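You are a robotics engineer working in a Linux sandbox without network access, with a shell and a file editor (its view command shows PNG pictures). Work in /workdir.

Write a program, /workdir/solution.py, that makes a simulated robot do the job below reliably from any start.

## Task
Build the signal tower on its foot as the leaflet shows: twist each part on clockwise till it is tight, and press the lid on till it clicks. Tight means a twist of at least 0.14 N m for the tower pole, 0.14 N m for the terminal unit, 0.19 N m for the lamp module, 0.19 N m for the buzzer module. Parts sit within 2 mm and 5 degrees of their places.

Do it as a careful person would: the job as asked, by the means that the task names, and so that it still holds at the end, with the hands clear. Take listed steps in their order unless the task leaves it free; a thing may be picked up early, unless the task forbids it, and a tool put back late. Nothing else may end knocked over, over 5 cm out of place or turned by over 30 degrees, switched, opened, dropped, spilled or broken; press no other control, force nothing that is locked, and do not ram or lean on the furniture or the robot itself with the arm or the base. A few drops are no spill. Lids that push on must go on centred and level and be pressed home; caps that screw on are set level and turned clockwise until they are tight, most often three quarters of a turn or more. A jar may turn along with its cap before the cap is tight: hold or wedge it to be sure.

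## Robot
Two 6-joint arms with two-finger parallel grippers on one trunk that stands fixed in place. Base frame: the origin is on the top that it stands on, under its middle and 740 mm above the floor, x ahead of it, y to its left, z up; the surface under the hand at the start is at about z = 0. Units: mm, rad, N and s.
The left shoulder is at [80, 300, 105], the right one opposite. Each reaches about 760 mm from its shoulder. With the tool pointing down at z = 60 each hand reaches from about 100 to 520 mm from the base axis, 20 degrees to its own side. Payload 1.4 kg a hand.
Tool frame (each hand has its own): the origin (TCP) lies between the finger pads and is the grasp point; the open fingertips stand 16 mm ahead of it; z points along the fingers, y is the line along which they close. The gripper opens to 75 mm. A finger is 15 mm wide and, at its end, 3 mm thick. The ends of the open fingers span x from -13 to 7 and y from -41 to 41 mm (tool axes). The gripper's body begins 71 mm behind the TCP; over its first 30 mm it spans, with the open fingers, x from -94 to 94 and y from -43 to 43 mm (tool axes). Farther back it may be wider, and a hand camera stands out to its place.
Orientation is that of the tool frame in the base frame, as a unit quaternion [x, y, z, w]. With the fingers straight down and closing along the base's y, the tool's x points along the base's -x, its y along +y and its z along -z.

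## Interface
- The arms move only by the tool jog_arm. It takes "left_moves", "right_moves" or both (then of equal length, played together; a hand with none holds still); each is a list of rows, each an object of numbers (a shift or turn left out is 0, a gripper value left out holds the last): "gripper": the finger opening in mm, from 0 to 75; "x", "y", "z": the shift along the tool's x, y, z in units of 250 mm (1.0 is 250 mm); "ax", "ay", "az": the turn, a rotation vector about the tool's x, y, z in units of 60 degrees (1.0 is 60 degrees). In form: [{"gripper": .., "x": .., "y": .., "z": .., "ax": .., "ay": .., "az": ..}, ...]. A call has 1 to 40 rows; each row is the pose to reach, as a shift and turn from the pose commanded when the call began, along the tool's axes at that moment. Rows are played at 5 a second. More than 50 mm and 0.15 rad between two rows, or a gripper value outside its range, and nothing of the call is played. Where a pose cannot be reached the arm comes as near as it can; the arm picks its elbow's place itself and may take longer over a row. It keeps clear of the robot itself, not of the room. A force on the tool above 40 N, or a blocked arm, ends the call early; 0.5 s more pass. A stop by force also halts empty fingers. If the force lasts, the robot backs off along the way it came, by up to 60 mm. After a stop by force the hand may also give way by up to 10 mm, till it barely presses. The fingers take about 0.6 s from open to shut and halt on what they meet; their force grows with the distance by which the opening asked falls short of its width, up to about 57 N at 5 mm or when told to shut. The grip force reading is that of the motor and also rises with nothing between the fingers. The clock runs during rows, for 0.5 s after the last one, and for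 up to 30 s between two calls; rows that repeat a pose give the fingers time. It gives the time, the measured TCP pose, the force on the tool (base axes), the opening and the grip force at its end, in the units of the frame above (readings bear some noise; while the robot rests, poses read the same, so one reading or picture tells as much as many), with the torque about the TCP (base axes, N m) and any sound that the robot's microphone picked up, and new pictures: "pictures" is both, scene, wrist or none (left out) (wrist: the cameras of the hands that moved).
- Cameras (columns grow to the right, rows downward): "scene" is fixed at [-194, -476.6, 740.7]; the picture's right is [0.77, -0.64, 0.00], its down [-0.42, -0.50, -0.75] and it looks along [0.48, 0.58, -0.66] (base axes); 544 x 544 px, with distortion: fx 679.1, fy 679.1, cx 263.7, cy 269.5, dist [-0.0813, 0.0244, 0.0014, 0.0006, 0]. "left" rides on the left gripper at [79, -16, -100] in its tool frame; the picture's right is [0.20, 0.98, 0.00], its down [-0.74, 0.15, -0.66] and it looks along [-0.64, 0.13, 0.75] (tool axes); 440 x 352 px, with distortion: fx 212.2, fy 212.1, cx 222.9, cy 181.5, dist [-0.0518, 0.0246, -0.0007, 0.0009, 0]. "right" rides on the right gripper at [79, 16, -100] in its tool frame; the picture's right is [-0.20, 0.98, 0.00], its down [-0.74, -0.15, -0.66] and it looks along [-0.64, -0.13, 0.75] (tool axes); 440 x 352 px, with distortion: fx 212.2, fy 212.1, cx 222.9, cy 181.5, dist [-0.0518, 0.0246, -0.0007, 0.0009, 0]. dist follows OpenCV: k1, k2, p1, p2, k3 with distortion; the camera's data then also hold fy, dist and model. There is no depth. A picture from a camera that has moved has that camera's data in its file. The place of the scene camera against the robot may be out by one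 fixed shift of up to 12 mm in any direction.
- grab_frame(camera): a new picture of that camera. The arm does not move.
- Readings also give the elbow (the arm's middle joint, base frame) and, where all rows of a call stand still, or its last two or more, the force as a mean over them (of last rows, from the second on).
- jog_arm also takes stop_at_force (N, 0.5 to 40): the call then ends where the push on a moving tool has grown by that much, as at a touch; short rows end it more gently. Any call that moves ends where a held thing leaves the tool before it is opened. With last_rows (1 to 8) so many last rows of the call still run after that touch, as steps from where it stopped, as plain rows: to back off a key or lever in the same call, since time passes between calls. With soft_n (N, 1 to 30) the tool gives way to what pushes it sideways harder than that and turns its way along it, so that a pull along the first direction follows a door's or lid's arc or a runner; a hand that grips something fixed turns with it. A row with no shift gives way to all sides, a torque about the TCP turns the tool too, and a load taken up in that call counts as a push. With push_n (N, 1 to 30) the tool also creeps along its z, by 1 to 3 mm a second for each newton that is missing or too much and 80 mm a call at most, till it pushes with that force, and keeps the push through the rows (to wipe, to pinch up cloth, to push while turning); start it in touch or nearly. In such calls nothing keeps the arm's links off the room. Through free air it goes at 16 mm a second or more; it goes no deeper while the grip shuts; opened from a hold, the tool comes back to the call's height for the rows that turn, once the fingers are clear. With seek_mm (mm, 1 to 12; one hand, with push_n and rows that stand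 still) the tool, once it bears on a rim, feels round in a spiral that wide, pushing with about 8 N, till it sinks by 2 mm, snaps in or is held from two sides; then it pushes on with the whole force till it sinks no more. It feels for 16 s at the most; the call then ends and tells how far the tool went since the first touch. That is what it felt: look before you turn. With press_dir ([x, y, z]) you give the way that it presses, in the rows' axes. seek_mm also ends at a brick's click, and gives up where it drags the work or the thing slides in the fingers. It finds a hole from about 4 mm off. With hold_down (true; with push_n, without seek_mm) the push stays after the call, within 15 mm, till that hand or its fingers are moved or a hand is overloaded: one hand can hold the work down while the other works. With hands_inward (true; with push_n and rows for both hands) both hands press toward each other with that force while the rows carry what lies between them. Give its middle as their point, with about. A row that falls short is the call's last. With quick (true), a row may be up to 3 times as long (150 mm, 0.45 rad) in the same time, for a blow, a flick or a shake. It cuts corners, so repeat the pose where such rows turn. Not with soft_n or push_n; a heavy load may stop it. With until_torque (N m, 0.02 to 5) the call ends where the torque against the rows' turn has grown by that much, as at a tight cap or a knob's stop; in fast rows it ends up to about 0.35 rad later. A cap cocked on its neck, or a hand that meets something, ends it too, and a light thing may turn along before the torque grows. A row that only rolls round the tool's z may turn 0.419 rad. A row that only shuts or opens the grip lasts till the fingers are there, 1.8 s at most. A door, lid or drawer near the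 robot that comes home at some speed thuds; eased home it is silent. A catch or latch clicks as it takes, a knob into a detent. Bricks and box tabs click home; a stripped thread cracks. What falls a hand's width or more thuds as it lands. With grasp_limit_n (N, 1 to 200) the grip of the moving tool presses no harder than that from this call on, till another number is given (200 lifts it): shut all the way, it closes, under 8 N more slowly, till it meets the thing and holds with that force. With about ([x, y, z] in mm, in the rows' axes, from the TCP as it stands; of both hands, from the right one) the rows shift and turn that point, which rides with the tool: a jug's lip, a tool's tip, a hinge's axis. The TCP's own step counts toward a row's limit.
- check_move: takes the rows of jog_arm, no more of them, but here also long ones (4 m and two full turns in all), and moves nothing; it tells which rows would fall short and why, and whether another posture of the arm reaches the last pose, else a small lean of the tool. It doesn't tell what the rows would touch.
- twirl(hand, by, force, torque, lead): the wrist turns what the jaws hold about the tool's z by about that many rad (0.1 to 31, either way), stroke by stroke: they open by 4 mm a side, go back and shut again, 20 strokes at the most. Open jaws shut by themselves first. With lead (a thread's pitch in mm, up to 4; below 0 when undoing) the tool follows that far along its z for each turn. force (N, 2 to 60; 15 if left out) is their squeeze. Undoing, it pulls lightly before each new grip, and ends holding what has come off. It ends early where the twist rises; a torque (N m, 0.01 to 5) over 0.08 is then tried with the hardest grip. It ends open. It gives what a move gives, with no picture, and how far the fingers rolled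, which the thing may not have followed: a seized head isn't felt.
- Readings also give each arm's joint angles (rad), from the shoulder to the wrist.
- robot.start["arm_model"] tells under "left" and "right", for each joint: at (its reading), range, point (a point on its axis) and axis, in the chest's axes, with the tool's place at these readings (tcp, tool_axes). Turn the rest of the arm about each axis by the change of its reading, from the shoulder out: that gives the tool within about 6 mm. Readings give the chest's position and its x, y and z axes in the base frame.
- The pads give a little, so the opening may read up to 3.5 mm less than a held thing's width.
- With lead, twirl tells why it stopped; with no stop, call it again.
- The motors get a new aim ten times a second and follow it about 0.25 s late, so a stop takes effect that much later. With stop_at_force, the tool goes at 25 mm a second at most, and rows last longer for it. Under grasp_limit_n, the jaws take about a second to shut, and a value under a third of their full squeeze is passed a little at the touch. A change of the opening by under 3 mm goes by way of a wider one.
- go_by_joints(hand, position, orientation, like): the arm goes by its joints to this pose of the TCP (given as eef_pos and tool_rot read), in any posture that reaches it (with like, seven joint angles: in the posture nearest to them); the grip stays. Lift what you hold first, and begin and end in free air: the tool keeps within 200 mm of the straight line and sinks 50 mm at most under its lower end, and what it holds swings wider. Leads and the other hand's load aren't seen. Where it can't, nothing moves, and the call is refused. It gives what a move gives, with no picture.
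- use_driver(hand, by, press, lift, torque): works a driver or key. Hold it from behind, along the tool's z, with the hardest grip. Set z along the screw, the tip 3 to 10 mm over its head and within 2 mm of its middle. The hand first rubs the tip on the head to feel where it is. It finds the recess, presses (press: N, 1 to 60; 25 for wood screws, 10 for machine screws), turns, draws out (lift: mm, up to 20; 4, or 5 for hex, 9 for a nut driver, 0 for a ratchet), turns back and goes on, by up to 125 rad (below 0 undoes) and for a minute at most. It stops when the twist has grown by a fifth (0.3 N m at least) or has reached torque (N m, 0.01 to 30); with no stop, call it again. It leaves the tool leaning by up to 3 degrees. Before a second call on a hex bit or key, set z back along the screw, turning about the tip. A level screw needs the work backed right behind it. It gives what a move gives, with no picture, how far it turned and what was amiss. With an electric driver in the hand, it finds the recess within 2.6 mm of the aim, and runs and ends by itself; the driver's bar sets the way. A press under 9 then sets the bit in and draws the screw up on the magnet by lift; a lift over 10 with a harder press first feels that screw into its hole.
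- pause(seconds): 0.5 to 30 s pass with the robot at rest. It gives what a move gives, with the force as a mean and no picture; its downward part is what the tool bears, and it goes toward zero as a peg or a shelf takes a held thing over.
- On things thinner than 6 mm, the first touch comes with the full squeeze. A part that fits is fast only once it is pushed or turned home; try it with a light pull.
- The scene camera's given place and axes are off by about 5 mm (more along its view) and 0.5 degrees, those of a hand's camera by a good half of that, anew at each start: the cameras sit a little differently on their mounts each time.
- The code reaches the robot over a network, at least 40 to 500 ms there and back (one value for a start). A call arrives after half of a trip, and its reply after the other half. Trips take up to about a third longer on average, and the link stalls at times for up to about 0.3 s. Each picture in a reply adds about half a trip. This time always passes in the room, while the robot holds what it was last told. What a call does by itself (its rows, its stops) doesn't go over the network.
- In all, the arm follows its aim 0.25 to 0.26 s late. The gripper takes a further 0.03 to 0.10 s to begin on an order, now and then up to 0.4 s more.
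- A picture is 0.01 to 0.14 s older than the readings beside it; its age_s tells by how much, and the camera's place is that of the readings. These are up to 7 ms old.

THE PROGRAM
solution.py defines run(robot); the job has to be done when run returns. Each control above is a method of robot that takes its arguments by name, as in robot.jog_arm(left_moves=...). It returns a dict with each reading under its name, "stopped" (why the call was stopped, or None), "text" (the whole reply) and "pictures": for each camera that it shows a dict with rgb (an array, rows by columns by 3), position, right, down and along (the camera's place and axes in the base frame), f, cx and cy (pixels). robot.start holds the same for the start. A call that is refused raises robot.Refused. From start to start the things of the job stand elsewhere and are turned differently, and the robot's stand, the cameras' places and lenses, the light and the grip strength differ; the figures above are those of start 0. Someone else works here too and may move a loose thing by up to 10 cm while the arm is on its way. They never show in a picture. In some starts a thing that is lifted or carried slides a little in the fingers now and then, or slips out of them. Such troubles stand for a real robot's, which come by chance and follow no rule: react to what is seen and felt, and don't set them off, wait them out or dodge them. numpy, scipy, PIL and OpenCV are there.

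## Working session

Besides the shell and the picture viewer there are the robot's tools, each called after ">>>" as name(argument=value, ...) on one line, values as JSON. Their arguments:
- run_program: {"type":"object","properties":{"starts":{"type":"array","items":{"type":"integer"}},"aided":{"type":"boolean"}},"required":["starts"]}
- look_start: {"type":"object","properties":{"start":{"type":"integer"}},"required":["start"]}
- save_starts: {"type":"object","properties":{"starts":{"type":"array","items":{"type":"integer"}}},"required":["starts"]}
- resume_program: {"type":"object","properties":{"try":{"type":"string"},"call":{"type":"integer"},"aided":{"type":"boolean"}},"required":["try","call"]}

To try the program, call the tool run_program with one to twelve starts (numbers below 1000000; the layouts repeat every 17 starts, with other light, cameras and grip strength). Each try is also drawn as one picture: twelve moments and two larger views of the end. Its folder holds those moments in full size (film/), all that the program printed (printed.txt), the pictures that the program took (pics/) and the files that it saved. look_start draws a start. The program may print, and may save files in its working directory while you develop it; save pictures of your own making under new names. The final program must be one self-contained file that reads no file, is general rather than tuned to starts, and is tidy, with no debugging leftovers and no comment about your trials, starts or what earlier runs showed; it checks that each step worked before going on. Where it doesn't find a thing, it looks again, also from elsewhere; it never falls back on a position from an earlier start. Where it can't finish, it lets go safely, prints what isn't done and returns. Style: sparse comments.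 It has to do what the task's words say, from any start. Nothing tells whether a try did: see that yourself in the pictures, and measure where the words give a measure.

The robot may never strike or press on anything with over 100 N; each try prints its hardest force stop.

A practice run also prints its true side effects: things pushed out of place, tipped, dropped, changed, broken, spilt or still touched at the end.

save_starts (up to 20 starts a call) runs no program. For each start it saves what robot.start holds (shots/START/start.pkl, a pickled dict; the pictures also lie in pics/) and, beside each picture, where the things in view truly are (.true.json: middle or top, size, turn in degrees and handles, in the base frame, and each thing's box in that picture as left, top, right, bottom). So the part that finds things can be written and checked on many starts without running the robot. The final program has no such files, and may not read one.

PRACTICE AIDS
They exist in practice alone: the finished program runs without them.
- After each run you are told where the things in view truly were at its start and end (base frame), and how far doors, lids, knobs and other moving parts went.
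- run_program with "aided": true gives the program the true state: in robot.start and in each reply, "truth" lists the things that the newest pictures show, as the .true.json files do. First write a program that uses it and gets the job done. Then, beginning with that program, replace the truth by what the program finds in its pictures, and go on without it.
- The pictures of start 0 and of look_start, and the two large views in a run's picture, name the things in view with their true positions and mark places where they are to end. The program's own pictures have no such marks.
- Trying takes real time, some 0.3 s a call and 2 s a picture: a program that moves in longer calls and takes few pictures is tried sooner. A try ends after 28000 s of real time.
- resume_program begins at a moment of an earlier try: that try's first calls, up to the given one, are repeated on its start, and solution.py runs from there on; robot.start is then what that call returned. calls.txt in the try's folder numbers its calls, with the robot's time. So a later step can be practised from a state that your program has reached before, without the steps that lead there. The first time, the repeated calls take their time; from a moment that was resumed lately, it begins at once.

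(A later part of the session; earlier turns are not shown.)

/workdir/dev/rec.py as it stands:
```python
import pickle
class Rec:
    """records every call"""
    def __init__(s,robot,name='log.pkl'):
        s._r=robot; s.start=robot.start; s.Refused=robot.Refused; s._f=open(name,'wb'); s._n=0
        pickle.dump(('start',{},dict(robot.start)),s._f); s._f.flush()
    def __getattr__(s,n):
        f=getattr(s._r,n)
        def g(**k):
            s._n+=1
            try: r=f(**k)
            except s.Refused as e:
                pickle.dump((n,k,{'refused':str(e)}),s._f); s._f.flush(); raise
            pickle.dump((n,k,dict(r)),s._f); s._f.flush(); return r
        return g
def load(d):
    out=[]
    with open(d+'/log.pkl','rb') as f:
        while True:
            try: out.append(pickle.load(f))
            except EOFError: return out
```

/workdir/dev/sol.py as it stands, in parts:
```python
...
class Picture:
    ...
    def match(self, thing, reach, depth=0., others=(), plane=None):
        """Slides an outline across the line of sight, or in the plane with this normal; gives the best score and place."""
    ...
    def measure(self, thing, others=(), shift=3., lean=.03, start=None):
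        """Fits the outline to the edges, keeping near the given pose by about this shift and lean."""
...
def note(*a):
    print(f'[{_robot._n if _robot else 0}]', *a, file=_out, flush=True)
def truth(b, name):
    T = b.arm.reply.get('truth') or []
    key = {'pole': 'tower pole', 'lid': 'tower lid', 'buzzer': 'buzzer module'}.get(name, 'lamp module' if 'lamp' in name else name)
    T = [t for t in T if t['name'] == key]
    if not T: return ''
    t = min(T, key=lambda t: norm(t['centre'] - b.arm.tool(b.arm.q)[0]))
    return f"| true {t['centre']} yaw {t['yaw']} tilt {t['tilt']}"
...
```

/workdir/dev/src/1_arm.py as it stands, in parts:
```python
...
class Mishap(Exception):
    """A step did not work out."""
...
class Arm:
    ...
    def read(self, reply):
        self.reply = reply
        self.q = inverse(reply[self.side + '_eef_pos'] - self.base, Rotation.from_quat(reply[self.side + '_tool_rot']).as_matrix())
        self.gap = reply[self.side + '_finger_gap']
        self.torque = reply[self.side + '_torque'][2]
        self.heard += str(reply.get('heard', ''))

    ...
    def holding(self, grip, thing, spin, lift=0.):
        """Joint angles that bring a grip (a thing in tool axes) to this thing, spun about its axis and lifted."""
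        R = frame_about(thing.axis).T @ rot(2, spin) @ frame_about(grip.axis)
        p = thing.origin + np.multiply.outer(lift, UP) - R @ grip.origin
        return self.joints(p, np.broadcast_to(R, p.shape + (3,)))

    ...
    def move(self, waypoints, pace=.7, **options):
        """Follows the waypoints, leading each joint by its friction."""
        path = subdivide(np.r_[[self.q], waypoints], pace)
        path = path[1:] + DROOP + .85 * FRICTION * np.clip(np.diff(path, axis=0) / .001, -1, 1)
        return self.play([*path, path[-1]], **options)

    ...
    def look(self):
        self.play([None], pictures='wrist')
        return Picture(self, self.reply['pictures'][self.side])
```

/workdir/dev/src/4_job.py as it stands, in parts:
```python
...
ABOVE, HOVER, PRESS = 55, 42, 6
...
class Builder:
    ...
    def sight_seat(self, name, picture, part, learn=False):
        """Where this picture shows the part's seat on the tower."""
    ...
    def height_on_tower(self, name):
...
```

```bash
cd /workdir && cat dev/src/2_see.py dev/src/3_table.py
```

```text
# ---- The things and how they look ----

def lamp(colour):
    return [(25, .2, 5.5, 'dark'), (24.8, 5.5, 33.5, colour), (24.9, 33.5, 35.2, 'dark'), (20.1, 35.9, 40.8, 'dark')]


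# Every thing is a stack of cylinders: radius, bottom, top, material.
SHAPES = {
    'foot': [(36, 0, 3.1, 'dark'), (16, 3.1, 13.8, None), (8.7, 13.8, 22.4, 'steel')],
    'pole': [(12.4, 0, 50.1, 'mirror'), (8.5, 50.3, 59, 'steel')],
    'terminal unit': [(17, .2, 16, 'dark'), (24.8, 16, 35.4, 'dark'), (20.1, 36.1, 41.3, 'dark')],
    'green lamp': lamp('green'),
    'amber lamp': lamp('amber'),
    'red lamp': lamp('red'),
    'buzzer': [(24.9, .1, 35.3, 'steel'), (20.1, 36.1, 41.1, 'grey')],
    'lid': [(24.9, 0, 11.5, 'dark'), (17, 11.5, 14.5, None)],
}
# What gives a thing away, in the order of the search: material, height, distance from the axis and size of the patch.
CUES = {
    'green lamp': ('green', 19, 25, 30),
    'amber lamp': ('amber', 19, 25, 30),
    'red lamp': ('red', 19, 25, 30),
    'foot': ('sheen', 3, 0, 70),
    'lid': ('sheen', 10, 0, 50),
    'buzzer': ('grey', 38, 0, 45),
    'terminal unit': ('sheen', 34, 0, 50),
    'pole': ('grey', 55, 0, 18),
}
MATERIALS = ('dark', 'sheen', 'green', 'amber', 'red', 'grey', 'steel', 'mirror', 'table')
FINGER = np.array([[7, 0, 16], [-13, 0, 16], [7, 3, 16], [-13, 3, 16], [5, 0, -57], [5, 20, -57], [-105, 0, -62], [-105, 20, -62]])
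GRID = np.stack(np.meshgrid(np.arange(-80, 640, 3.), np.arange(-620, 620, 3.), [0], indexing='ij'), -1)[:, :, 0]


def likeness(colour):
    """How much log colours, taken relative to the table's, look like each material."""
    r, g, b = np.moveaxis(colour, -1, 0)
    light = (r + g + b) / 3
    plain = ramp(abs(r - g + .08), .4, .2)
    dark = plain * ramp(light, -.3, -.65)
    grey = plain * ramp(b - r, .06, .18) * ramp(b - r, .9, .6) * ramp(light, -1., -.6)
    return np.stack([dark, np.maximum(dark, .8 * grey),
                     ramp(g - r, .15, .4) * ramp(g - b, .08, .22),
                     ramp(g - b, .12, .3) * ramp(r - g, .1, .25) * ramp(r - g, .8, .6),
                     ramp(r - g, .2, .45) * ramp(g - b, .18, .08),
                     grey, np.maximum(grey, .4 * plain), plain * ramp(light, -1.3, -.8),
                     ramp(abs(b - r), .15, .08) * ramp(abs(r - g), .1, .05) * ramp(light, -1., -.7)], -1)


class Thing:
    def __init__(self, shape, origin, axis=UP):
        self.shape, self.origin, self.axis = shape, np.array(origin, float), np.array(axis, float)
        self.height = shape[-1][2]
        self.radius = max(ring[0] for ring in shape)
        self.middle = self.origin + self.axis * self.height / 2

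    def shifted(self, shift):
        return Thing(self.shape, self.origin + shift, self.axis)

    def out_of(self, p, R):
        return Thing(self.shape, p + R @ self.origin, R @ self.axis)

    def within(self, p, R):
        return Thing(self.shape, (self.origin - p) @ R, self.axis @ R)

    def solids(self):
        """The shape with rings of about the same radius joined."""
        solids = []
        for r, low, high, _ in self.shape:
            if solids and abs(solids[-1][0] - r) < 6:
                solids[-1] = (max(r, solids[-1][0]), solids[-1][1], high)
            else:
                solids.append((r, low, high))
        return solids

    def distance(self, points):
        z = (points - self.origin) @ self.axis
        out = np.sqrt(np.maximum(((points - self.origin) ** 2).sum(-1) - z ** 2, 0))
        gaps = [(out - r, np.maximum(low - z, z - high)) for r, low, high in self.solids()]
        return np.min([np.where((a > 0) & (b > 0), np.hypot(a, b), np.maximum(a, b)) for a, b in gaps], 0)

    def rims(self):
        out = rot(2, np.arange(20) * np.pi / 10)[:, 0] @ frame_about(self.axis)
        return [self.origin + np.concatenate([(r + 1.5) * out + z * self.axis for z in (low - 1, high + 1)])
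                for r, low, high in self.solids()]

    def hides(self, points, eye):
        start, ray = points - self.origin, eye - points
        z, dz = start @ self.axis, ray @ self.axis + 1e-9
        start, ray = start - np.outer(z, self.axis), ray - np.outer(dz, self.axis)
        r, low, high = np.array([ring[:3] for ring in self.shape], float).T[..., None]
        enter, leave = np.sort(np.clip([(low - z) / dz, (high - z) / dz], 0, 1), 0)
        t = np.clip(-(start * ray).sum(1) / ((ray * ray).sum(1) + 1e-9), enter, leave)
        return ((leave > enter) & (norm(start + t[..., None] * ray) < r)).any(0)

    def outline(self, eye, step):
        """Visible edge points, with their tangents, the way to the inside and its material."""
        front = eye - self.origin
        front -= self.axis * (front @ self.axis)
        distance, front = norm(front) + 1e-9, unit(front)
        side = np.cross(self.axis, front)
        edges = []
        for r, low, high, material in self.shape:
            if material is None:
                continue
            angle = np.linspace(0, 2 * np.pi, int(2 * np.pi * r / step), endpoint=False)
            graze = np.arccos(min(r / distance, 1))
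            heights = np.arange(low + step / 2, high - 1, step)
            for a, z, inward in ((angle, low, 1), (angle, high, -1), (graze, heights, 0), (-graze, heights, 0)):
                a, z = np.broadcast_arrays(a, z)
                out = np.outer(np.cos(a), front) + np.outer(np.sin(a), side)
                edges.append((self.origin + r * out + np.outer(z, self.axis), out,
                              np.cross(self.axis, out) if inward else np.tile(self.axis, (len(a), 1)),
                              inward * self.axis - .3 * out,
                              np.full(len(a), MATERIALS.index('sheen' if material == 'dark' and inward < 0 else material))))
        points, out, tangent, inward, material = map(np.concatenate, zip(*edges))
        seen = ~self.hides(points + .3 * out + .2 * unit(eye - points), eye)
        return points[seen], tangent[seen], inward[seen], material[seen]


class Picture:
    def __init__(self, arm, data):
        self.arm, self.q, self.gap, self.lens = arm, arm.q, arm.gap, data
        self.image = data['rgb'].astype(np.float32)
        self.jitter = np.zeros(6)
        self.aim()
        self.blocked = np.zeros(self.image.shape[:2], np.uint8)
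        body = [[x, y, z] for x in (-105, 3) for y in (-52, 52) for z in (-65, -90)]
        finger = FINGER + [0, self.gap / 2, 0]
        for solid in (body, finger, finger * [1, -1, 1]):
            self.cover(self.blocked, solid @ self.tool[1].T + self.tool[0])
        self.blocked = cv2.dilate(self.blocked, np.ones((9, 9), np.uint8))

    def aim(self):
        self.eye, self.axes = self.arm.camera(self.q + self.jitter)
        self.tool = self.arm.tool(self.q + self.jitter)

    def project(self, points):
        X = (points - self.eye) @ self.axes
        x, y = np.moveaxis(np.clip(X[..., :2] / np.maximum(X[..., 2:], 1), -2, 2), -1, 0)
        k1, k2, p1, p2, k3 = self.lens['dist']
        r2 = x * x + y * y
        scale = 1 + r2 * (k1 + r2 * (k2 + r2 * k3))
        return np.stack([self.lens['f'] * (x * scale + 2 * p1 * x * y + p2 * (r2 + 2 * x * x)) + self.lens['cx'],
                         self.lens['fy'] * (y * scale + 2 * p2 * x * y + p1 * (r2 + 2 * y * y)) + self.lens['cy']], -1)

    def cover(self, mask, points):
        if ((points - self.eye) @ self.axes[:, 2]).min() > 10:
            cv2.fillConvexPoly(mask, cv2.convexHull(self.project(points).round().astype(np.int32)), 1)

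    def in_view(self, points, covered_by=()):
        covered = np.zeros_like(self.blocked)
        for thing in covered_by:
            for rim in thing.rims():
                self.cover(covered, rim)
        uv = self.project(points)
        size = np.array(self.blocked.shape[::-1])
        u, v = np.moveaxis(np.clip(uv, 0, size - 1).astype(int), -1, 0)
        local = (points - self.tool[0]) @ self.tool[1]
        between = (abs(local[..., 1]) < self.gap / 2 + 4) & (local[..., 2] > -45) & (norm(local) < 70)
        ahead = (points - self.eye) @ self.axes[:, 2] > 10
        return ahead & ((uv > 4) & (uv < size - 5)).all(-1) & (between | (self.blocked[v, u] == 0)) & (covered[v, u] == 0)

    def sample(self, uv, image=None):
        grid = uv.reshape(len(uv), -1, 2).astype(np.float32)
        image = self.image if image is None else image
        values = cv2.remap(image, grid, None, cv2.INTER_LINEAR, borderMode=cv2.BORDER_REPLICATE)
        return values.reshape(uv.shape[:-1] + image.shape[2:])

    def colour(self, uv):
        return np.log(self.sample(uv) + 12) - self.arm.table_colour

    def edges(self, thing, others=(), step=3.):
        """The outline in view: points, outward normals in the picture, materials, and how complete it is."""
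        points, tangent, inward, material = thing.outline(self.eye, step)
        seen = self.in_view(points, [o for o in others if norm(o.middle - self.eye) < norm(thing.middle - self.eye)])
        points, tangent, inward, material = points[seen], tangent[seen], inward[seen], material[seen]
        uv = self.project(points)
        normal = unit((self.project(points + tangent) - uv) @ rot(2, np.pi / 2)[:2, :2])
        normal *= -np.sign(((self.project(points + inward) - uv) * normal).sum(1))[:, None]
        return points, normal, material, min(1, len(points) / np.clip(len(seen), 30, 600 / step))

    def response(self, uv, normal, material):
        deep, inner, outer, far = (self.colour(uv + d * normal) for d in (-3, -1.2, 1.2, 3))
        step = inner - outer - .4 * (deep - far)
        contrast = norm(step) + 1.5 * norm(np.diff(step, axis=-1))
        fits = np.maximum(*(likeness(c)[..., np.arange(len(material)), material] for c in (inner, deep)))
        return contrast ** 2 / (contrast ** 2 + .03) * fits

    def score(self, thing, others=()):
        points, normal, material, share = self.edges(thing, others)
        return self.response(self.project(points), normal, material).mean() if share > .3 else 0

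    def match(self, thing, reach, depth=0., others=(), plane=None):
        """Slides an outline across the line of sight, or in the plane with this normal; gives the best score and place."""
        points, normal, material, share = self.edges(thing, others, 5.)
        if share < .45:
            return 0, thing
        ray = thing.middle - self.eye
        pixel = norm(ray) / self.lens['f']
        steps = (1.4 * pixel, 1.4 * pixel, norm(ray) * pixel / thing.radius)
        spans = [np.arange(-round(r / s), round(r / s) + 1) * s for r, s in zip((reach, reach, depth), steps)]
        shifts = np.stack(np.meshgrid(*spans), -1).reshape(-1, 3) @ frame_about(unit(ray) if plane is None else plane)
        scores = np.concatenate([self.response(self.project(points + batch[:, None]), normal, material).mean(1)
                                 for batch in np.array_split(shifts, len(shifts) // 1000 + 1)])
        return scores.max(), thing.shifted(shifts[scores.argmax()])

    def measure(self, thing, others=(), shift=3., lean=.03, start=None):
        """Fits the outline to the edges, keeping near the given pose by about this shift and lean."""
        moved = np.zeros(6)
        if start:
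            moved, thing = np.r_[start.origin - thing.origin, np.cross(thing.axis, start.axis)], start
        offsets = np.arange(-3.5, 3.6, .5)
        prior = 1 / np.r_[np.full(3, shift), np.full(3, lean), .25] ** 2
        for window in (1.6, 1.2, 1.):
            points, normal, material, _ = self.edges(thing, others)
            if len(points) < 15:
                return None
            uv = self.project(points)[:, None] + offsets[:, None] * normal[:, None]
            profile = self.sample(uv)
            slope = norm(profile[:, 2:] - profile[:, :-2])
            inside = likeness(self.colour(uv[:, 1:-1] - 1.5 * normal[:, None]))[np.arange(len(uv)), :, material]
            peaks = (slope[:, 1:-1] >= slope[:, 2:]) & (slope[:, 1:-1] > slope[:, :-2])
            merit = peaks * (np.sqrt(slope) * (.1 + inside) * np.exp(-.5 * (offsets[1:-1] / window) ** 2))[:, 1:-1]
            rows, k = np.arange(len(uv)), merit.argmax(1) + 1
            before, peak, after = slope[rows, k - 1], slope[rows, k], slope[rows, k + 1]
            error = offsets[k + 1] + .25 * (after - before) / np.maximum(2 * peak - before - after, 1e-3)
            trust = peaks.any(1) * peak ** 2 / (peak ** 2 + 18 ** 2) * (.1 + inside[rows, k])
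            J = np.stack([((self.project(points + d) - self.project(points - d)) * normal).sum(1) / 2 for d in np.eye(3)], 1)
            J = np.c_[J, np.cross(points - thing.origin, J), np.ones(len(J))]
            step = np.zeros(7)
            for scale in (1.5, .8, .5, .5):
                weight = trust / (1 + ((error - J @ step) / scale) ** 2) ** 2
                weight *= 12 / .3 ** 2 / max(weight.sum(), 25)
                H, g = J.T * weight @ J, J.T * weight @ error
                step = np.linalg.solve(H + np.diag(prior), g - prior * np.r_[moved, 0])
            moved += step[:6]
            thing = Thing(thing.shape, thing.origin + step[:3], turn(step[3:6]) @ thing.axis)
        # The seventh unknown, how far blur swells the outline, is eliminated.
        H[6, 6] += prior[6]
        g = g[:6] - H[:6, 6] * g[6] / H[6, 6]
        H = H[:6, :6] - np.outer(H[:6, 6], H[:6, 6]) / H[6, 6]
        L = np.linalg.cholesky(H + 1e-6 * np.eye(6)).T
        return Sighting(self, thing, L, np.linalg.solve(L.T, g - H @ step[:6]))


class Sighting:
    """What one picture tells of a thing's pose: the fit, and equations for it in the camera's frame."""

    def __init__(self, picture, fitted, equations, target):
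        self.picture, self.fitted, self.target = picture, fitted, target
        self.seen = fitted.within(picture.eye, picture.axes)
        self.equations = equations @ np.kron(np.eye(2), picture.axes)

    def residual(self, eye, axes, origin):
        origin = ((origin - eye)[..., None, :] @ axes)[..., 0, :]
        offset = np.concatenate([origin - self.seen.origin, np.cross(self.seen.axis, UP @ axes)], -1)
        return offset @ self.equations.T - self.target


# Spread of an arm's errors: joint zeros, base turn and shift, camera turn and shift.
ERROR_SPREAD = np.array([.008, .012, .012, .04, .04, .04, .006, .015, .006, 10, 4, 6, .006, .006, .006, 3, 3, 3])
JITTER = .0015


def calibrate(arms, places, sightings):
    """Finds the arms' errors and the places of standing things together, from (name, sighting) pairs."""
    pictures, names = list(dict.fromkeys(s.picture for _, s in sightings)), list(places)
    first_picture = 18 * len(arms)
    first_place = first_picture + 6 * len(pictures)
    spread = np.r_[np.tile(ERROR_SPREAD, len(arms)), np.full(6 * len(pictures), JITTER), np.full(2 * len(names), 200)]
    nudges = np.r_[np.zeros((1, 18)), np.diag(ERROR_SPREAD * .01)]
    for scale in (30, 10, 5, 3, 3):
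        x = np.concatenate([a.error for a in arms] + [p.jitter for p in pictures] + [np.zeros(2 * len(names))])
        H, g = np.diag(spread ** -2.), -x * spread ** -2.
        cameras = {p: p.arm.camera(p.q + p.jitter, p.arm.error + nudges) for p in pictures}
        for name, s in sightings:
            eye, axes = cameras[s.picture]
            r = s.residual(eye, axes, places[name])
            by_arm = (r[1:] - r[0]).T / (ERROR_SPREAD * .01)
            J = np.c_[by_arm, by_arm[:, :6], s.equations[:, :3] @ axes[0].T[:, :2]]
            at = np.r_[18 * arms.index(s.picture.arm) + np.arange(18), first_picture + 6 * pictures.index(s.picture) + np.arange(6),
                       first_place + 2 * names.index(name) + np.arange(2)]
            weight = 1 / (1 + (norm(r[0]) / scale) ** 2)
            H[np.ix_(at, at)] += weight * J.T @ J
            g[at] -= weight * J.T @ r[0]
        step = np.linalg.solve(H, g)
        for arm, d in zip(arms, step[:first_picture].reshape(-1, 18)):
            arm.error = arm.error + d
        for picture, d in zip(pictures, step[first_picture:first_place].reshape(-1, 6)):
            picture.jitter = picture.jitter + d
        for name, d in zip(names, step[first_place:].reshape(-1, 2)):
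            places[name] = places[name] + [*d, 0]


def candidates(pictures, name, count, others=()):
    """Places on the table where the pictures agree on this thing's cue, with the cue's strength."""
    material, height, radius, size = CUES[name]
    points = GRID + height * UP
    total, views = np.zeros((2,) + GRID.shape[:2])
    for picture in pictures:
        near = points + radius * unit((picture.eye - points) * [1, 1, 0])
        weight = picture.in_view(near, others) * np.minimum(1, 300 / norm(near - picture.eye)) ** 2
        total += weight * likeness(picture.colour(picture.project(near)))[..., MATERIALS.index(material)]
        views += weight
    agreed = total / (views + .2)
    cue = cv2.GaussianBlur(agreed, None, size / 12) - cv2.GaussianBlur(agreed, None, size / 5)
    peaks = (cue == cv2.dilate(cue, np.ones((9, 9)))) & (cue > .03)
    for thing in others:
        peaks &= norm((GRID - thing.middle)[..., :2]) > thing.radius + SHAPES[name][0][0] - 12
    best = np.argsort(-cue[peaks])[:count]
    return zip(GRID[peaks][best], cue[peaks][best])


def search(pictures, name, others):
    """The likeliest place of a standing thing, or None."""
    span = np.arange(-14, 15, 2.)
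    shifts = np.stack(np.meshgrid(span, span, [0]), -1).reshape(-1, 3)
    found = []
    for point, cue in candidates(pictures, name, 10, others):
        thing = Thing(SHAPES[name], point)
        total, views = np.zeros((len(span), len(span))), .15
        ring = point + rot(2, np.arange(20) * np.pi / 10) @ [thing.radius + 16, 0, 0]
        bare = np.zeros(20)
        for picture in pictures:
            points, normal, material, share = picture.edges(thing, others, 5.)
            if share > .45:
                weight = share * min(1, 300 / norm(picture.eye - point)) ** 2
                scores = picture.response(picture.project(points + shifts[:, None]), normal, material).mean(1)
                total += weight * cv2.dilate(scores.reshape(total.shape), cv2.getStructuringElement(cv2.MORPH_CROSS, (3, 3)))
                views += weight
                bare = np.maximum(bare, picture.in_view(ring) * likeness(picture.colour(picture.project(ring)))[:, -1])
        total = cv2.GaussianBlur(total, (3, 3), .5) / views
        found.append((total.max() * bare.mean() * cue ** .3, thing.shifted(shifts[total.argmax()])))
    note('search', name, [(round(float(s), 2), t.origin[:2].round().tolist()) for s, t in sorted(found, key=lambda f: -f[0])[:3]])
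    score, thing = max(found, key=lambda f: f[0], default=(0, None))
    return thing if score > .15 else None


# ---- The table ----

CELL = 6
CELLS = GRID[::2, ::2]
ROBOT_STRIP = 140


def crowding(room):
    """The cost of passing this near to something."""
    return np.exp((14 - np.maximum(room, -10)) / 5) + 10 * np.maximum(-10 - room, 0)


class Table:
    """What is known of the table: the loose parts, the tower, and a height map of everything else."""

    def __init__(self, arms):
        self.arms = arms
        self.fixed = [Thing([(45, 0, 90, None)], [0, 0, 0]), Thing([(28, 0, 600, None)], [-15, 0, 0])]
        self.fixed += [Thing([(65, 0, 150, None)], arm.base) for arm in arms]
        self.known, self.places, self.sightings = {}, {}, []
        self.heights = np.full(CELLS.shape[:2], 400.)
        self.random = np.random.default_rng(0)

    def things(self, but=None):
        return self.fixed + [thing for name, thing in self.known.items() if name != but]

    def calibrate(self, pictures):
        calibrate(self.arms, self.places, self.sightings)
        for picture in pictures:
            picture.aim()

    def learn(self, pictures):
        """From the first pictures: the table's colour, the errors of the arms, the things and the height map."""
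        points = GRID[60:150:3, 110:-110:3]
        for arm in self.arms:
            seen = [p.sample(p.project(points))[p.in_view(points)] for p in pictures if p.arm is arm]
            arm.table_colour = np.log(np.median(np.concatenate(seen), 0) + 12)
        for name in CUES:
            if 'lamp' in name:
                self.spot_lamp(pictures, name)
        self.calibrate(pictures)
        self.refine(pictures, 10)
        for name in CUES:
            thing = name not in self.places and search(pictures, name, self.things())
            if thing:
                self.known[name], self.places[name] = thing, thing.origin
        self.refine(pictures, 8)
        self.refine(pictures, 3)
        self.chart(pictures)

    def spot_lamp(self, pictures, name):
        """Lamps show in single pictures, so they can be found before the arms are calibrated."""
        hits = []
        for picture in pictures:
            for point, _ in candidates([picture], name, 2, self.fixed):
                score, thing = picture.match(Thing(SHAPES[name], point), 10, .25 * norm(point - picture.eye))
                sighting = score > .4 and picture.measure(thing, shift=20, lean=.05)
                if sighting:
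                    hits.append((point, score, sighting))
        if hits:
            points, scores, sightings = zip(*hits)
            points = np.array(points)
            near = norm(points - points[:, None]) < 110
            group = near[(near @ scores).argmax()]
            self.places[name] = points[group].mean(0)
            self.sightings += [(name, sighting) for sighting, member in zip(sightings, group) if member]

    def refine(self, pictures, reach):
        self.known = {name: Thing(SHAPES[name], place) for name, place in self.places.items()}
        self.sightings = []
        for picture in pictures:
            for name, thing in self.known.items():
                score, guess = picture.match(thing, reach, others=self.things(name))
                sighting = score > .25 and picture.measure(guess, self.things(name))
                if sighting:
                    self.sightings.append((name, sighting))
        self.calibrate(pictures)
        self.known = {name: Thing(SHAPES[name], place) for name, place in self.places.items()}

    def chart(self, pictures):
        """A point is free if a camera sees bare table through it; so is all above it."""
        for picture in pictures:
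            bare = likeness(np.log(picture.image + 12) - picture.arm.table_colour)[..., -1].astype(np.float32)
            bare = cv2.morphologyEx(cv2.blur(bare, (3, 3)), cv2.MORPH_OPEN, np.ones((17, 17)))
            for z in range(0, 200, 15):
                points = CELLS + z * UP
                free = picture.in_view(points) & (picture.sample(picture.project(points), bare) > .5)
                free &= unit(points - picture.eye)[..., 2] < -.25
                self.heights[free] = np.minimum(self.heights[free], z)
        self.heights[CELLS[..., 0] < ROBOT_STRIP] = 0
        for thing in self.known.values():
            self.heights[norm((CELLS - thing.middle)[..., :2]) < thing.radius + 14] = 0
        solid = np.arange(0, 460, CELL) < ndimage.grey_opening(self.heights, 3)[..., None]
        self.field = CELL * (ndimage.distance_transform_edt(~solid) - ndimage.distance_transform_edt(solid)).astype(np.float32)

    def distance(self, points, but=None):
        cells = np.clip(((points - CELLS[0, 0]) / CELL).round().astype(int), 0, np.array(self.field.shape) - 1)
        return np.min([self.field[tuple(np.moveaxis(cells, -1, 0))]] + [t.distance(points) for t in self.things(but)], 0)

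    def room(self, arm, q, gap, but=None, load=None):
        """How far these postures keep from things, table, joint stops and the other arm at its rest."""
        room = 150 * np.minimum(q - LOWER, UPPER - q).min(-1)
        valid = room > 0
        if valid.any():
            centres, radii = arm.balls(q[valid], gap, load)
            other = self.arms[arm is self.arms[0]]
            others, sizes = other.balls(other.posture(*REST), 75)
            to_other = (cdist(centres.reshape(-1, 3), others) - sizes).min(1).reshape(centres.shape[:2]) - 20
            clear = np.minimum(self.distance(centres, but), to_other) - radii
            room[valid] = np.min([room[valid] * 1.5, clear.min(1), 3 * (centres[..., 2] - radii).min(1)], 0)
        return room

    def route(self, arm, goal, gap):
        """Waypoints to a posture, found by bending the direct way until it has room."""
        best = np.linspace(arm.q, goal, 4)
        ends = self.room(arm, best[[0, -1]], gap, load=arm.held)
        along = np.linspace(0, 1, 14)[:, None, None]
        for spread in (0, .45, .45, .3, .3, .2, .2, .12, .12, .06):
            trials = np.tile(best, (120 if spread else 1, 1, 1))
            noise = self.random.normal(0, spread, (len(trials) - 1, 3, 6))
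            trials[1:, 1:3] = np.clip(trials[1:, 1:3] + .7 * (noise[:, :1] + noise[:, 1:]), LOWER + .1, UPPER - .1)
            steps = np.diff(trials, axis=1)
            room = self.room(arm, trials[:, None, :-1] + along * steps[:, None], gap, load=arm.held)
            cost = (norm(steps) * (1 + 3 * crowding(room - 8).mean(1))).sum(1) + crowding(room.min((1, 2)))
            best, least = trials[cost.argmin()], room[cost.argmin()].min()
            if least > 24:
                break
        note('route', spread, least.round(1), ends.round(1))
        if least < min(4, ends.min() - 3):
            raise Mishap('there is no free way')
        return best[1:]

    def free_spots(self, but, count=8):
        points = GRID[75:170:5, 90:-90:5].reshape(-1, 3)
        merit = np.minimum(self.distance(points + 15 * UP, but), 110) - .1 * norm(points - [260, 0, 0])
        spots = []
        while len(spots) < count and merit.max() > 30:
            spots.append(points[merit.argmax()])
            merit[norm(points - spots[-1]) < 80] = -np.inf
        return spots
```

```bash
cd /workdir && cat dev/src/4_job.py; cat dev/hooks.py dev/build.py dev/show.sh
```

```text
# ---- The job ----

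# In the leaflet's order: height of the seat, way down and turn until home, torque asked for, and the
# height on the part that is gripped, this far beyond the TCP.
Part = namedtuple('Part', 'seat travel twist torque hold deep')
PARTS = {
    'pole': Part(14.4, 4.5, 6 * np.pi, .14, 36, 0),
    'terminal unit': Part(64.4, 4.5, 6 * np.pi, .14, 28, 0),
    'green lamp': Part(100.6, 2, np.pi / 2, .19, 22, 0),
    'amber lamp': Part(136.7, 2, np.pi / 2, .19, 22, 0),
    'red lamp': Part(172.8, 2, np.pi / 2, .19, 22, 0),
    'buzzer': Part(208.9, 2, np.pi / 2, .19, 22, 0),
    'lid': Part(245.2, 1.3, 0, 0, 4.5, 15),
}
# Postures as reach, swing, height, heading and tilt.
DRAWN_BACK = (160, 0, 150, 0, 0)
REST = (135, -.35, 150, -.35, 0)
SURVEY = [(150, .2, 150, -.45, 0), (150, .3, 150, .45, 0), (170, .9, 150, 1.45, 0), (280, .9, 150, 1.7, 0), (300, .8, 140, .8, .3),
          (280, .8, 150, -.2, 0), (250, .5, 190, .6, .55), (200, .5, 190, 1.5, .45)]
SEARCH_POINTS = [(x, y, 0) for x in (330, 140) for y in (0, 180, -180)] + [(x, y, 0) for y in (400, -400) for x in (350, 130)]
TILTS = np.arange(-.56, 1.2, .14)
ABOVE, HOVER, PRESS = 55, 42, 6
ATTEMPTS = 7

Hold = namedtuple('Hold', 'cost arm tilt spin last', defaults=[None])


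def grip_on(name, tilt):
    """A part in tool axes, as held by a hand that is tilted forward from the part's axis."""
    part = PARTS[name]
    axis = -np.array([np.sin(tilt), 0, np.cos(tilt)])
    return Thing(SHAPES[name], [-3 + .7 * part.deep * np.sin(tilt), 0, part.deep] - part.hold * axis, axis)


def width(name):
    return 2 * Thing(SHAPES[name], UP).radius


def opening(name):
    return width(name) + 22


class Builder:
    def __init__(self, robot):
        self.robot = robot
        self.arms = [Arm(robot, side) for side in ('left', 'right')]
        self.table = Table(self.arms)
        self.known = None
        self.last_seen = {}
        self.seated = False
        self.done = []

    def survey(self):
        for arm in self.arms:
            arm.move([arm.posture(*DRAWN_BACK)])
        pictures = []
        for arm in self.arms:
            for view in SURVEY:
                arm.move([arm.posture(*view)], 1)
                pictures.append(arm.look())
            arm.move([arm.posture(*DRAWN_BACK), arm.posture(*REST)], 1)
        self.table.learn(pictures)
        self.known = self.table.known
        note('known', {n: t.origin[:2].round().tolist() for n, t in self.known.items()})

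    def travel(self, arm, goal, fingers=None):
        if arm is not self.arm:
            self.rest()
            self.arm = arm
        arm.move(self.table.route(arm, goal, max(arm.gap, fingers or 0)), fingers=fingers)

    def rest(self):
        self.travel(self.arm, self.arm.posture(*REST))

    def views(self, point):
        """Two pictures of a place, from different sides."""
        arm = min(self.arms, key=lambda a: norm(a.base - point) - 100 * (a is self.arm))
        q = arm.posture(*self.table.random.uniform([140, -.9, 110, -1.8, -.2], [420, 1.5, 220, 2.2, .6], (2500, 5)).T)
        q = q[self.table.room(arm, q, 75) > 25]
        eye, axes = arm.camera(q)
        ray = unit(point - eye)
        cost = 3 * norm(ray - unit(axes @ [0, -.3, 1])) + ray[:, 2] + abs(norm(point - eye) - 280) / 200
        pictures = []
        for _ in range(2):
            self.travel(arm, q[cost.argmin()], 75)
            pictures.append(arm.look())
            cost += 3 * ramp(norm(eye - pictures[-1].eye), 220, 60)
        return pictures

    def find(self, name):
        pictures = []
        for point in [self.last_seen[name]] * (name in self.last_seen) + SEARCH_POINTS:
            pictures += self.views(np.array(point))
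            thing = search(pictures, name, self.table.things())
            if thing:
                self.known[name] = thing
                self.table.chart(pictures)
                return
        raise Mishap(f'the {name} is nowhere to be seen')

    def lose(self, name, where, why):
        self.known.pop(name, None)
        self.last_seen[name] = where * [1, 1, 0]
        raise Mishap(why)

    def seat(self, name):
        return Thing(SHAPES[name], self.known['foot'].origin + PARTS[name].seat * UP)

    def best_pick(self, name, thing, arm, tilt, grip=None):
        spins = np.arange(-np.pi, np.pi, .1)
        q = arm.holding(grip or grip_on(name, tilt), thing, spins[:, None], [0, 25, ABOVE])
        room = self.table.room(arm, q, opening(name), name).min(1)
        cost = np.where(room > 3, crowding(room) + .2 * (q[:, 0, 4:] ** 2).sum(1) + .5 * tilt ** 2 * (tilt < 0), np.inf)
        return Hold(cost.min(), arm, tilt, spins[cost.argmin()])

    def best_arc(self, name, arm, tilt):
        """The run of headings over which the hand can best turn a part on the tower."""
        seat, twist = self.seat(name), PARTS[name].twist
        bearing = seat.origin - arm.base
        spins = np.arctan2(bearing[1], bearing[0]) + np.arange(-2.4, 2.4, .06)
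        q = arm.holding(grip_on(name, tilt), seat, spins[:, None], [0, HOVER])
        room = self.table.room(arm, q, opening(name), 'foot').min(1)
        options = [Hold(np.inf, arm, tilt, 0)]
        for least in (25, 19, 14, 9, 5):
            runs, count = ndimage.label(room > least)
            for run in (spins[runs == i + 1] for i in range(count)):
                span = min(run[-1] - run[0], 1.3 * twist)
                if span >= min(.6, twist):
                    cost = crowding(least) + (.4 * twist + 1) / max(span, 1e-3) * (twist > 0) + 5 * max(tilt - .8, 0)
                    options.append(Hold(cost, arm, tilt, run.mean() + span / 2, run.mean() - span / 2))
        return min(options, key=lambda hold: hold.cost)

    def plan(self, name, shake):
        """How to pick a part up, and where to take it: to the tower or, for another grip, to a free spot."""
        ways = [(arm, tilt) for arm in self.arms for tilt in TILTS]
        picks = [self.best_pick(name, self.known[name], *way) for way in ways]
        arcs = [self.best_arc(name, *way) for way in ways]
        pick_cost = np.array([hold.cost for hold in picks]) + shake * self.table.random.random(len(ways))
        arc_cost = np.array([hold.cost for hold in arcs])
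        i = (pick_cost + arc_cost).argmin()
        options = [(pick_cost[i] + arc_cost[i], picks[i], arcs[i], None)]
        if options[0][0] > pick_cost.min() + arc_cost.min() + 4 or np.isinf(options[0][0]):
            for point in self.table.free_spots(name):
                spot = Thing(SHAPES[name], point)
                puts = [self.best_pick(name, spot, *way) for way in ways]
                put_cost = np.array([hold.cost for hold in puts])
                i = (pick_cost + put_cost).argmin()
                options.append((pick_cost[i] + put_cost[i] + (put_cost + arc_cost).min() + 3, picks[i], puts[i], spot))
        cost, pick, place, spot = min(options, key=lambda option: option[0])
        note('plan', name, round(cost, 1), pick.arm.side, np.round([pick.tilt, pick.cost, pick.spin], 2), np.round([place.cost, place.spin, place.last or 0], 2), spot and spot.origin)
        if np.isinf(cost):
            raise Mishap('no hand can take it there')
        return pick, place, spot

    def locate(self, name, reach):
        """Measures a loose part from close by."""
        picture, thing, others = self.arm.look(), self.known[name], self.table.things(name)
        _, guess = picture.match(thing, reach, others=others, plane=UP)
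        score, guess = picture.match(guess, 2, others=others)
        sighting = score > .25 and picture.measure(guess, others, 1.5, .01)
        note('locate', name, round(float(score), 2), sighting and (sighting.fitted.origin - thing.origin).round(1))
        if not sighting:
            self.lose(name, thing.middle, 'it is not where it was')
        self.known[name] = Thing(thing.shape, sighting.fitted.origin, thing.axis)
        return norm(self.known[name].origin - thing.origin)

    def pick(self, name, hold):
        arm, grip = hold.arm, grip_on(name, hold.tilt)
        self.travel(arm, arm.holding(grip, self.known[name], hold.spin, ABOVE), opening(name))
        if self.locate(name, 24) > 8:
            raise Mishap('it has been moved')
        arm.move(arm.holding(grip, self.known[name], hold.spin, [ABOVE - 5, 30, 8]), .5)
        if self.locate(name, 8) > 6:
            raise Mishap('it has been moved')
        arm.reach(arm.holding(grip, self.known[name], hold.spin), 1)
        arm.grip(0, 12)
        arm.grip(0)
        if abs(arm.gap - width(name) + 1) > 3.5:
            self.lose(name, self.known[name].middle, 'the fingers missed it')
        arm.held = self.known.pop(name).within(*arm.tool(arm.q))
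        arm.held = arm.held.shifted([0, -arm.held.middle[1], 0])
        self.follow(name, arm.look())
        arm.move(arm.holding(grip, grip.out_of(*arm.tool(arm.q)), hold.spin, [15, ABOVE]), .5)

    def follow(self, name, picture):
        """Keeps track of how the part sits in the fingers."""
        expected = self.arm.held.out_of(*picture.tool)
        _, slid = picture.match(expected.shifted(-12 * expected.axis), 18, plane=picture.tool[1][:, 1])
        fits = [picture.measure(expected, (), 1, .012), picture.measure(slid, (), 1.5, .02)]
        scores = [picture.score(fit.fitted) - bias if fit else 0 for fit, bias in zip(fits, (0, .06))]
        part = max(scores) > .2 and fits[np.argmax(scores)].fitted
        note('follow', name, np.round(scores, 2), (slid.origin - expected.origin).round(1), part and (part.middle - expected.middle).round(1), part and np.degrees(part.axis - expected.axis).round(1), self.arm.gap)
        if not part:
            raise Mishap('it has slid in the fingers')
        self.arm.held = part.within(*picture.tool)

    def sight_seat(self, name, picture, part, learn=False):
        """Where this picture shows the part's seat on the tower."""
        tower, others = self.known['foot'], [part] + self.table.things('foot')
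        score, guess = picture.match(tower, 6 if learn else 3, 5 * learn, others)
        sighting = score > .2 and picture.measure(tower, others, 3 if learn else 1, .006, guess)
        if not sighting:
            raise Mishap('the tower is not to be seen')
        if learn:
            self.table.sightings.append(('foot', sighting))
            self.table.calibrate([picture])
            self.known['foot'] = Thing(tower.shape, self.table.places['foot'])
        seen = sighting.seen.out_of(picture.eye, picture.axes)
        note('tower', round(float(score), 2), (seen.origin + PARTS[name].seat * seen.axis - self.seat(name).origin).round(1), np.degrees(seen.axis[:2]).round(1), self.known['foot'].origin.round(1))
        return Thing(SHAPES[name], seen.origin + PARTS[name].seat * seen.axis)

    def offset(self, name, learn=False):
        """Gives the seat, and the held part's offset from it and lean."""
        picture = self.arm.look()
        self.follow(name, picture)
        seat = self.sight_seat(name, picture, self.arm.held.out_of(*picture.tool), learn)
        if learn:
            self.follow(name, picture)
        part = self.arm.held.out_of(*picture.tool)
        note('offset', (part.origin - seat.origin).round(1), np.degrees(part.axis[:2]).round(1), truth(self, name))
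        return seat, part.origin - seat.origin, norm(part.axis[:2])

    def set_on(self, name, arc):
        arm, part = self.arm, PARTS[name]
        low = self.known['foot'].height - part.seat + 7
        self.travel(arm, arm.holding(arm.held, self.seat(name), arc.spin, HOVER))
        seat, offset, _ = self.offset(name, True)
        arm.reach(arm.holding(arm.held, seat, arc.spin, low + 10), 2)
        seat, _, _ = self.offset(name, True)
        for nudge in ([0, 0, 0], [0, 0, 0], [1.5, 0, 0], [-1.5, 0, 0], [0, 1.5, 0], [0, -1.5, 0]):
            for _ in range(3):
                arm.reach(arm.holding(arm.held, seat.shifted(nudge), arc.spin, low))
                seat, offset, lean = self.offset(name)
                if norm((offset - nudge)[:2]) < 1.2 and lean < .02:
                    break
            arm.move(arm.holding(arm.held, seat.shifted(nudge), arc.spin, [part.travel + 2, part.travel - 3]), .1)
            seat, offset, lean = self.offset(name)
            if offset[2] < part.travel + 1.8 and norm(offset[:2]) < 3 and lean < .05:
                return seat
        raise Mishap('it does not go on')

    def put_down(self, name, spot, spin):
        arm = self.arm
        self.travel(arm, arm.holding(arm.held, spot, spin, ABOVE))
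        self.follow(name, arm.look())
        arm.reach(arm.holding(arm.held, spot, spin, 5), 1)
        arm.move([arm.holding(arm.held, spot, spin, -3)], .1)
        grip, arm.held, self.known[name] = arm.held, None, spot
        self.release(name)
        arm.move(arm.holding(grip, spot, spin, [20, ABOVE]), .5)

    def release(self, name):
        self.arm.play([self.arm.q])
        self.arm.grip(opening(name))

    def take_hold(self, name, seat, grip, arc, lift, force):
        """Lets go of the part on the tower and grips it anew at the start of the arc."""
        arm = self.arm
        self.release(name)
        y = arm.tool(arm.q)[1][:, 1]
        middle = (arc.spin + arc.last) / 2
        spin = middle + wrap(np.arctan2(-y[0], y[1]) - middle)
        arm.move(arm.holding(grip, seat, np.linspace(spin, arc.spin, 12), lift), 1)
        arm.reach(arm.holding(grip, seat, arc.spin, lift), 1.4)
        arm.grip(0, force)
        if abs(arm.gap - width(name)) > 4:
            self.seated = False
            self.lose(name, seat.origin, 'it is not on the tower')

    def twist(self, name, seat, grip, arc):
        """Turns a seated part clockwise, stroke by stroke, until it is tight."""
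        arm, part = self.arm, PARTS[name]
        clutch, tight = 1600 / width(name), 2 * part.torque + .1
        arm.grip(0, clutch)
        turned, spin = 0, arc.spin
        while turned < part.twist + 8:
            if spin < arc.last + .12:
                self.take_hold(name, seat, grip, arc, part.travel * ramp(turned, part.twist, 0), clutch)
                spin = arc.spin
            quick = turned < part.twist - .6
            spins = np.arange(spin, max(arc.last, spin + turned + .4 - part.twist) if quick else arc.last, -.05)
            path = arm.holding(grip, seat, spins, part.travel * ramp(turned + spin - spins, part.twist, 0) - PRESS)
            firm = arm.move(path[1::2] if quick else path, .8 if quick else .3, until_torque=tight - .1)
            reached = spins[norm((path - arm.q) * [1, 0, 0, 1, 1, 1]).argmin()]
            note('stroke', firm, 'T', arm.torque, 'F', arm.reply[arm.side + '_force'], round(turned + spin - reached, 2), arm.gap, truth(self, name))
            if firm or arm.torque > tight - .15:
                for reached in reached - np.arange(.04, .25, .03):
                    arm.move([arm.holding(grip, seat, reached, -PRESS / 2)], .3)
                    note('  step', 'T', arm.torque, 'F', arm.reply[arm.side + '_force'], round(turned + spin - reached, 2), arm.gap, truth(self, name))
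                    if arm.torque > tight:
                        return reached
            turned, spin = turned + max(spin - reached, .1), reached
        raise Mishap('it does not get tight')

    def press(self, name, seat, grip, arc):
        arm = self.arm
        for depth in range(6, 40, 5):
            if 'snap' in arm.heard or 'click' in arm.heard:
                break
            arm.move([arm.holding(grip, seat, arc.spin, -depth)], .1)
            note('press', depth, arm.heard, arm.reply[arm.side + '_force'], truth(self, name))
        else:
            raise Mishap('it does not click')
        return arc.spin

    def height_on_tower(self, name):
        picture = self.arm.look()
        seat = self.sight_seat(name, picture, self.seat(name))
        score, guess = picture.match(seat, 5)
        sighting = score > .2 and picture.measure(seat, (), 2, .01, guess)
        note('on tower', name, round(float(score), 2), sighting and (sighting.fitted.origin - seat.origin).round(1), truth(self, name))
        if not sighting:
            raise Mishap('it is not on the tower')
        return (sighting.fitted.origin - seat.origin)[2]

    def fetch(self, name, shake):
        """Picks a part up with a grip that suits the tower; gives the arc for that grip."""
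        for _ in range(5):
            if name not in self.known:
                self.find(name)
            pick, place, spot = self.plan(name, shake)
            self.pick(name, pick)
            if not spot:
                return place
            self.put_down(name, spot, place.spin)
        raise Mishap('no grip suits the tower')

    def mount(self, name, shake):
        part = PARTS[name]
        if self.seated:
            arcs = [self.best_arc(name, arm, tilt) for arm in self.arms for tilt in TILTS]
            arc = min(arcs, key=lambda hold: hold.cost + shake * self.table.random.random())
            self.travel(arc.arm, arc.arm.holding(grip_on(name, arc.tilt), self.seat(name), arc.spin, HOVER), opening(name))
            seat, grip = self.sight_seat(name, self.arm.look(), self.seat(name), True), None
        else:
            arc = self.fetch(name, shake)
            self.arm.heard = ''
            seat = self.set_on(name, arc)
            grip, self.arm.held, self.seated = self.arm.held, None, True
        proper = grip_on(name, arc.tilt)
        if not grip or norm(grip.middle - proper.middle) > 4.5 or norm(grip.axis - proper.axis) > .1:
            grip = proper
            self.take_hold(name, seat, grip, arc, part.travel, 15)
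        spin = (self.twist if part.twist else self.press)(name, seat, grip, arc)
        self.release(name)
        self.height_on_tower(name)
        self.arm.move(self.arm.holding(grip, seat, spin, [15, HOVER]), .5)
        self.height_on_tower(name)
        rings = [(r, low + part.seat, high + part.seat, look) for r, low, high, look in SHAPES[name]]
        self.known['foot'] = Thing(self.known['foot'].shape[:-1] + rings, self.known['foot'].origin)
        self.seated = False

    def get_clear(self, name):
        """After a mishap: lets go of a part on the tower, backs off, and puts a carried part down."""
        arm = self.arm
        p, R = arm.tool(arm.q)
        if arm.held and abs(arm.gap - width(name)) > 4:
            self.last_seen[name], arm.held = p * [1, 1, 0], None
        if not arm.held:
            self.release(name)
        if self.seated or self.table.room(arm, arm.q[None], arm.gap, load=arm.held)[0] < 15:
            ways = arm.joints(p + HOVER * unit(np.array([UP, UP - R[:, 2], -R[:, 2]])), np.tile(R, (3, 1, 1)))
            arm.move([ways[self.table.room(arm, ways, arm.gap, load=arm.held).argmax()]], .4)
        if arm.held:
            spots = [Thing(SHAPES[name], point) for point in self.table.free_spots(name)]
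            hold, spot = min(((self.best_pick(name, spot, arm, 0, arm.held), spot) for spot in spots), key=lambda put: put[0].cost)
            self.put_down(name, spot, hold.spin)

    def build(self):
        self.survey()
        for name in CUES:
            if name not in self.known:
                self.find(name)
        for name in PARTS:
            for attempt in range(ATTEMPTS):
                try:
                    if attempt:
                        self.get_clear(name)
                    self.mount(name, attempt)
                    break
                except (Mishap, self.robot.Refused) as mishap:
                    print(f'{name}: {mishap}')
            else:
                return
            self.done.append(name)
        self.rest()


def run(robot):
    builder = Builder(robot)
    builder.build()
    print('Done:', len(builder.done))


# ---- development hooks ----
import sys, time, pickle, traceback
sys.path.insert(0, '/workdir/dev')
from rec import Rec
np.set_printoptions(suppress=True, linewidth=220, precision=2)
_out, _robot = sys.stdout, None
def note(*a):
    print(f'[{_robot._n if _robot else 0}]', *a, file=_out, flush=True)
def truth(b, name):
    T = b.arm.reply.get('truth') or []
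    key = {'pole': 'tower pole', 'lid': 'tower lid', 'buzzer': 'buzzer module'}.get(name, 'lamp module' if 'lamp' in name else name)
    T = [t for t in T if t['name'] == key]
    if not T: return ''
    t = min(T, key=lambda t: norm(t['centre'] - b.arm.tool(b.arm.q)[0]))
    return f"| true {t['centre']} yaw {t['yaw']} tilt {t['tilt']}"
_run = run
def run(robot):
    global _out, _robot, print
    _out, _robot = open('notes.txt', 'w'), Rec(robot)
    import builtins
    def print(*a, **k):
        builtins.print(*a, **k)
        if 'file' not in k: builtins.print('>>>', *a, file=_out, flush=True)
    _run(_robot)
import copy, os
def _dump(kind, b, name, picture, **k):
    if _robot is None: return
    a = copy.copy(picture.arm); a.robot = a.reply = a.held = None
    p = copy.copy(picture); p.arm = a.__dict__; p.image = None
    T = lambda t: t and (t.shape, t.origin, t.axis)
    with open('fits.pkl', 'ab') as f:
        pickle.dump((kind, _robot._n, name, p.__dict__, {n: T(t) for n, t in k.items()}, {n: T(t) for n, t in b.known.items()}, truth(b, name), b.arm.reply.get('truth')), f)
_follow = Builder.follow
def _f(self, name, picture, *a, **k):
    before = self.arm.held.out_of(*picture.tool)
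    try: return _follow(self, name, picture, *a, **k)
    finally: _dump('follow', self, name, picture, before=before, after=self.arm.held and self.arm.held.out_of(*picture.tool))
Builder.follow = _f
_look = Arm.look
def _l(self):
    p = _look(self)
    if getattr(_robot, '_b', None) and _robot._b.known: _dump('look', _robot._b, _robot._b._name, p)
    return p
Arm.look = _l
_mount = Builder.mount
def _m(self, name, *a, **k):
    self._name = name
    if _robot: _robot._b = self
    return _mount(self, name, *a, **k)
Builder.mount = _m
import sys,glob,re
src=''.join(open(f).read() for f in sorted(glob.glob('/workdir/dev/src/[0-9]*.py')))
hooks=open('/workdir/dev/hooks.py').read()
open('/workdir/dev/sol.py','w').write(src+hooks)
if sys.argv[1:]==['final']:
    open('/workdir/solution.py','w').write(''.join(l for l in src.splitlines(True) if not l.lstrip().startswith('note(')))
else:
    open('/workdir/solution.py','w').write(src+hooks+''.join(open('/workdir/dev/'+f).read() for f in sys.argv[1:]))
# usage: show.sh run-pattern [grep-exclude]
for d in /workdir/runs/$1; do echo "== $d"; grep -vE "${2:-search|route|known|tower 0}" $d/notes.txt | cut -c1-150; done
```

```bash
cd /workdir && python3 - <<'E'
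import re
p='dev/src/4_job.py'
s=open(p).read()
old=s[s.index("    def height_on_tower"):s.index("    def fetch")]
new='''    def check_seated(self, name):
        picture = self.arm.look()
        seat = self.sight_seat(name, picture, self.seat(name))
        score, guess = picture.match(seat, 5)
        sighting = score > .2 and picture.measure(seat, (), 2, .01, guess)
        note('on tower', name, round(float(score), 2), sighting and (sighting.fitted.origin - seat.origin).round(1), truth(self, name))
        if not sighting or (sighting.fitted.origin - seat.origin)[2] > 3.5:
            raise Mishap('it does not sit right on the tower')

'''
s=s.replace(old,new)
s=s.replace('''        self.height_on_tower(name)
        self.arm.move(self.arm.holding(grip, seat, spin, [15, HOVER]), .5)
        self.height_on_tower(name)
''','''        self.check_seated(name)
        self.arm.move(self.arm.holding(grip, seat, spin, [15, HOVER]), .5)
''')
s=s.replace('''            if firm or arm.torque > tight - .15:
''','''            if arm.torque > tight + .15:
                return reached
            if firm or arm.torque > tight - .15:
''')
open(p,'w').write(s)
E
python3 dev/build.py; cat dev/rec.py; ls runs | tail -3
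```

```text
import pickle
class Rec:
    """records every call"""
    def __init__(s,robot,name='log.pkl'):
        s._r=robot; s.start=robot.start; s.Refused=robot.Refused; s._f=open(name,'wb'); s._n=0
        pickle.dump(('start',{},dict(robot.start)),s._f); s._f.flush()
    def __getattr__(s,n):
        f=getattr(s._r,n)
        def g(**k):
            s._n+=1
            try: r=f(**k)
            except s.Refused as e:
                pickle.dump((n,k,{'refused':str(e)}),s._f); s._f.flush(); raise
            pickle.dump((n,k,dict(r)),s._f); s._f.flush(); return r
        return g
def load(d):
    out=[]
    with open(d+'/log.pkl','rb') as f:
        while True:
            try: out.append(pickle.load(f))
            except EOFError: return out
025_start0
026_start0
027_start0
```

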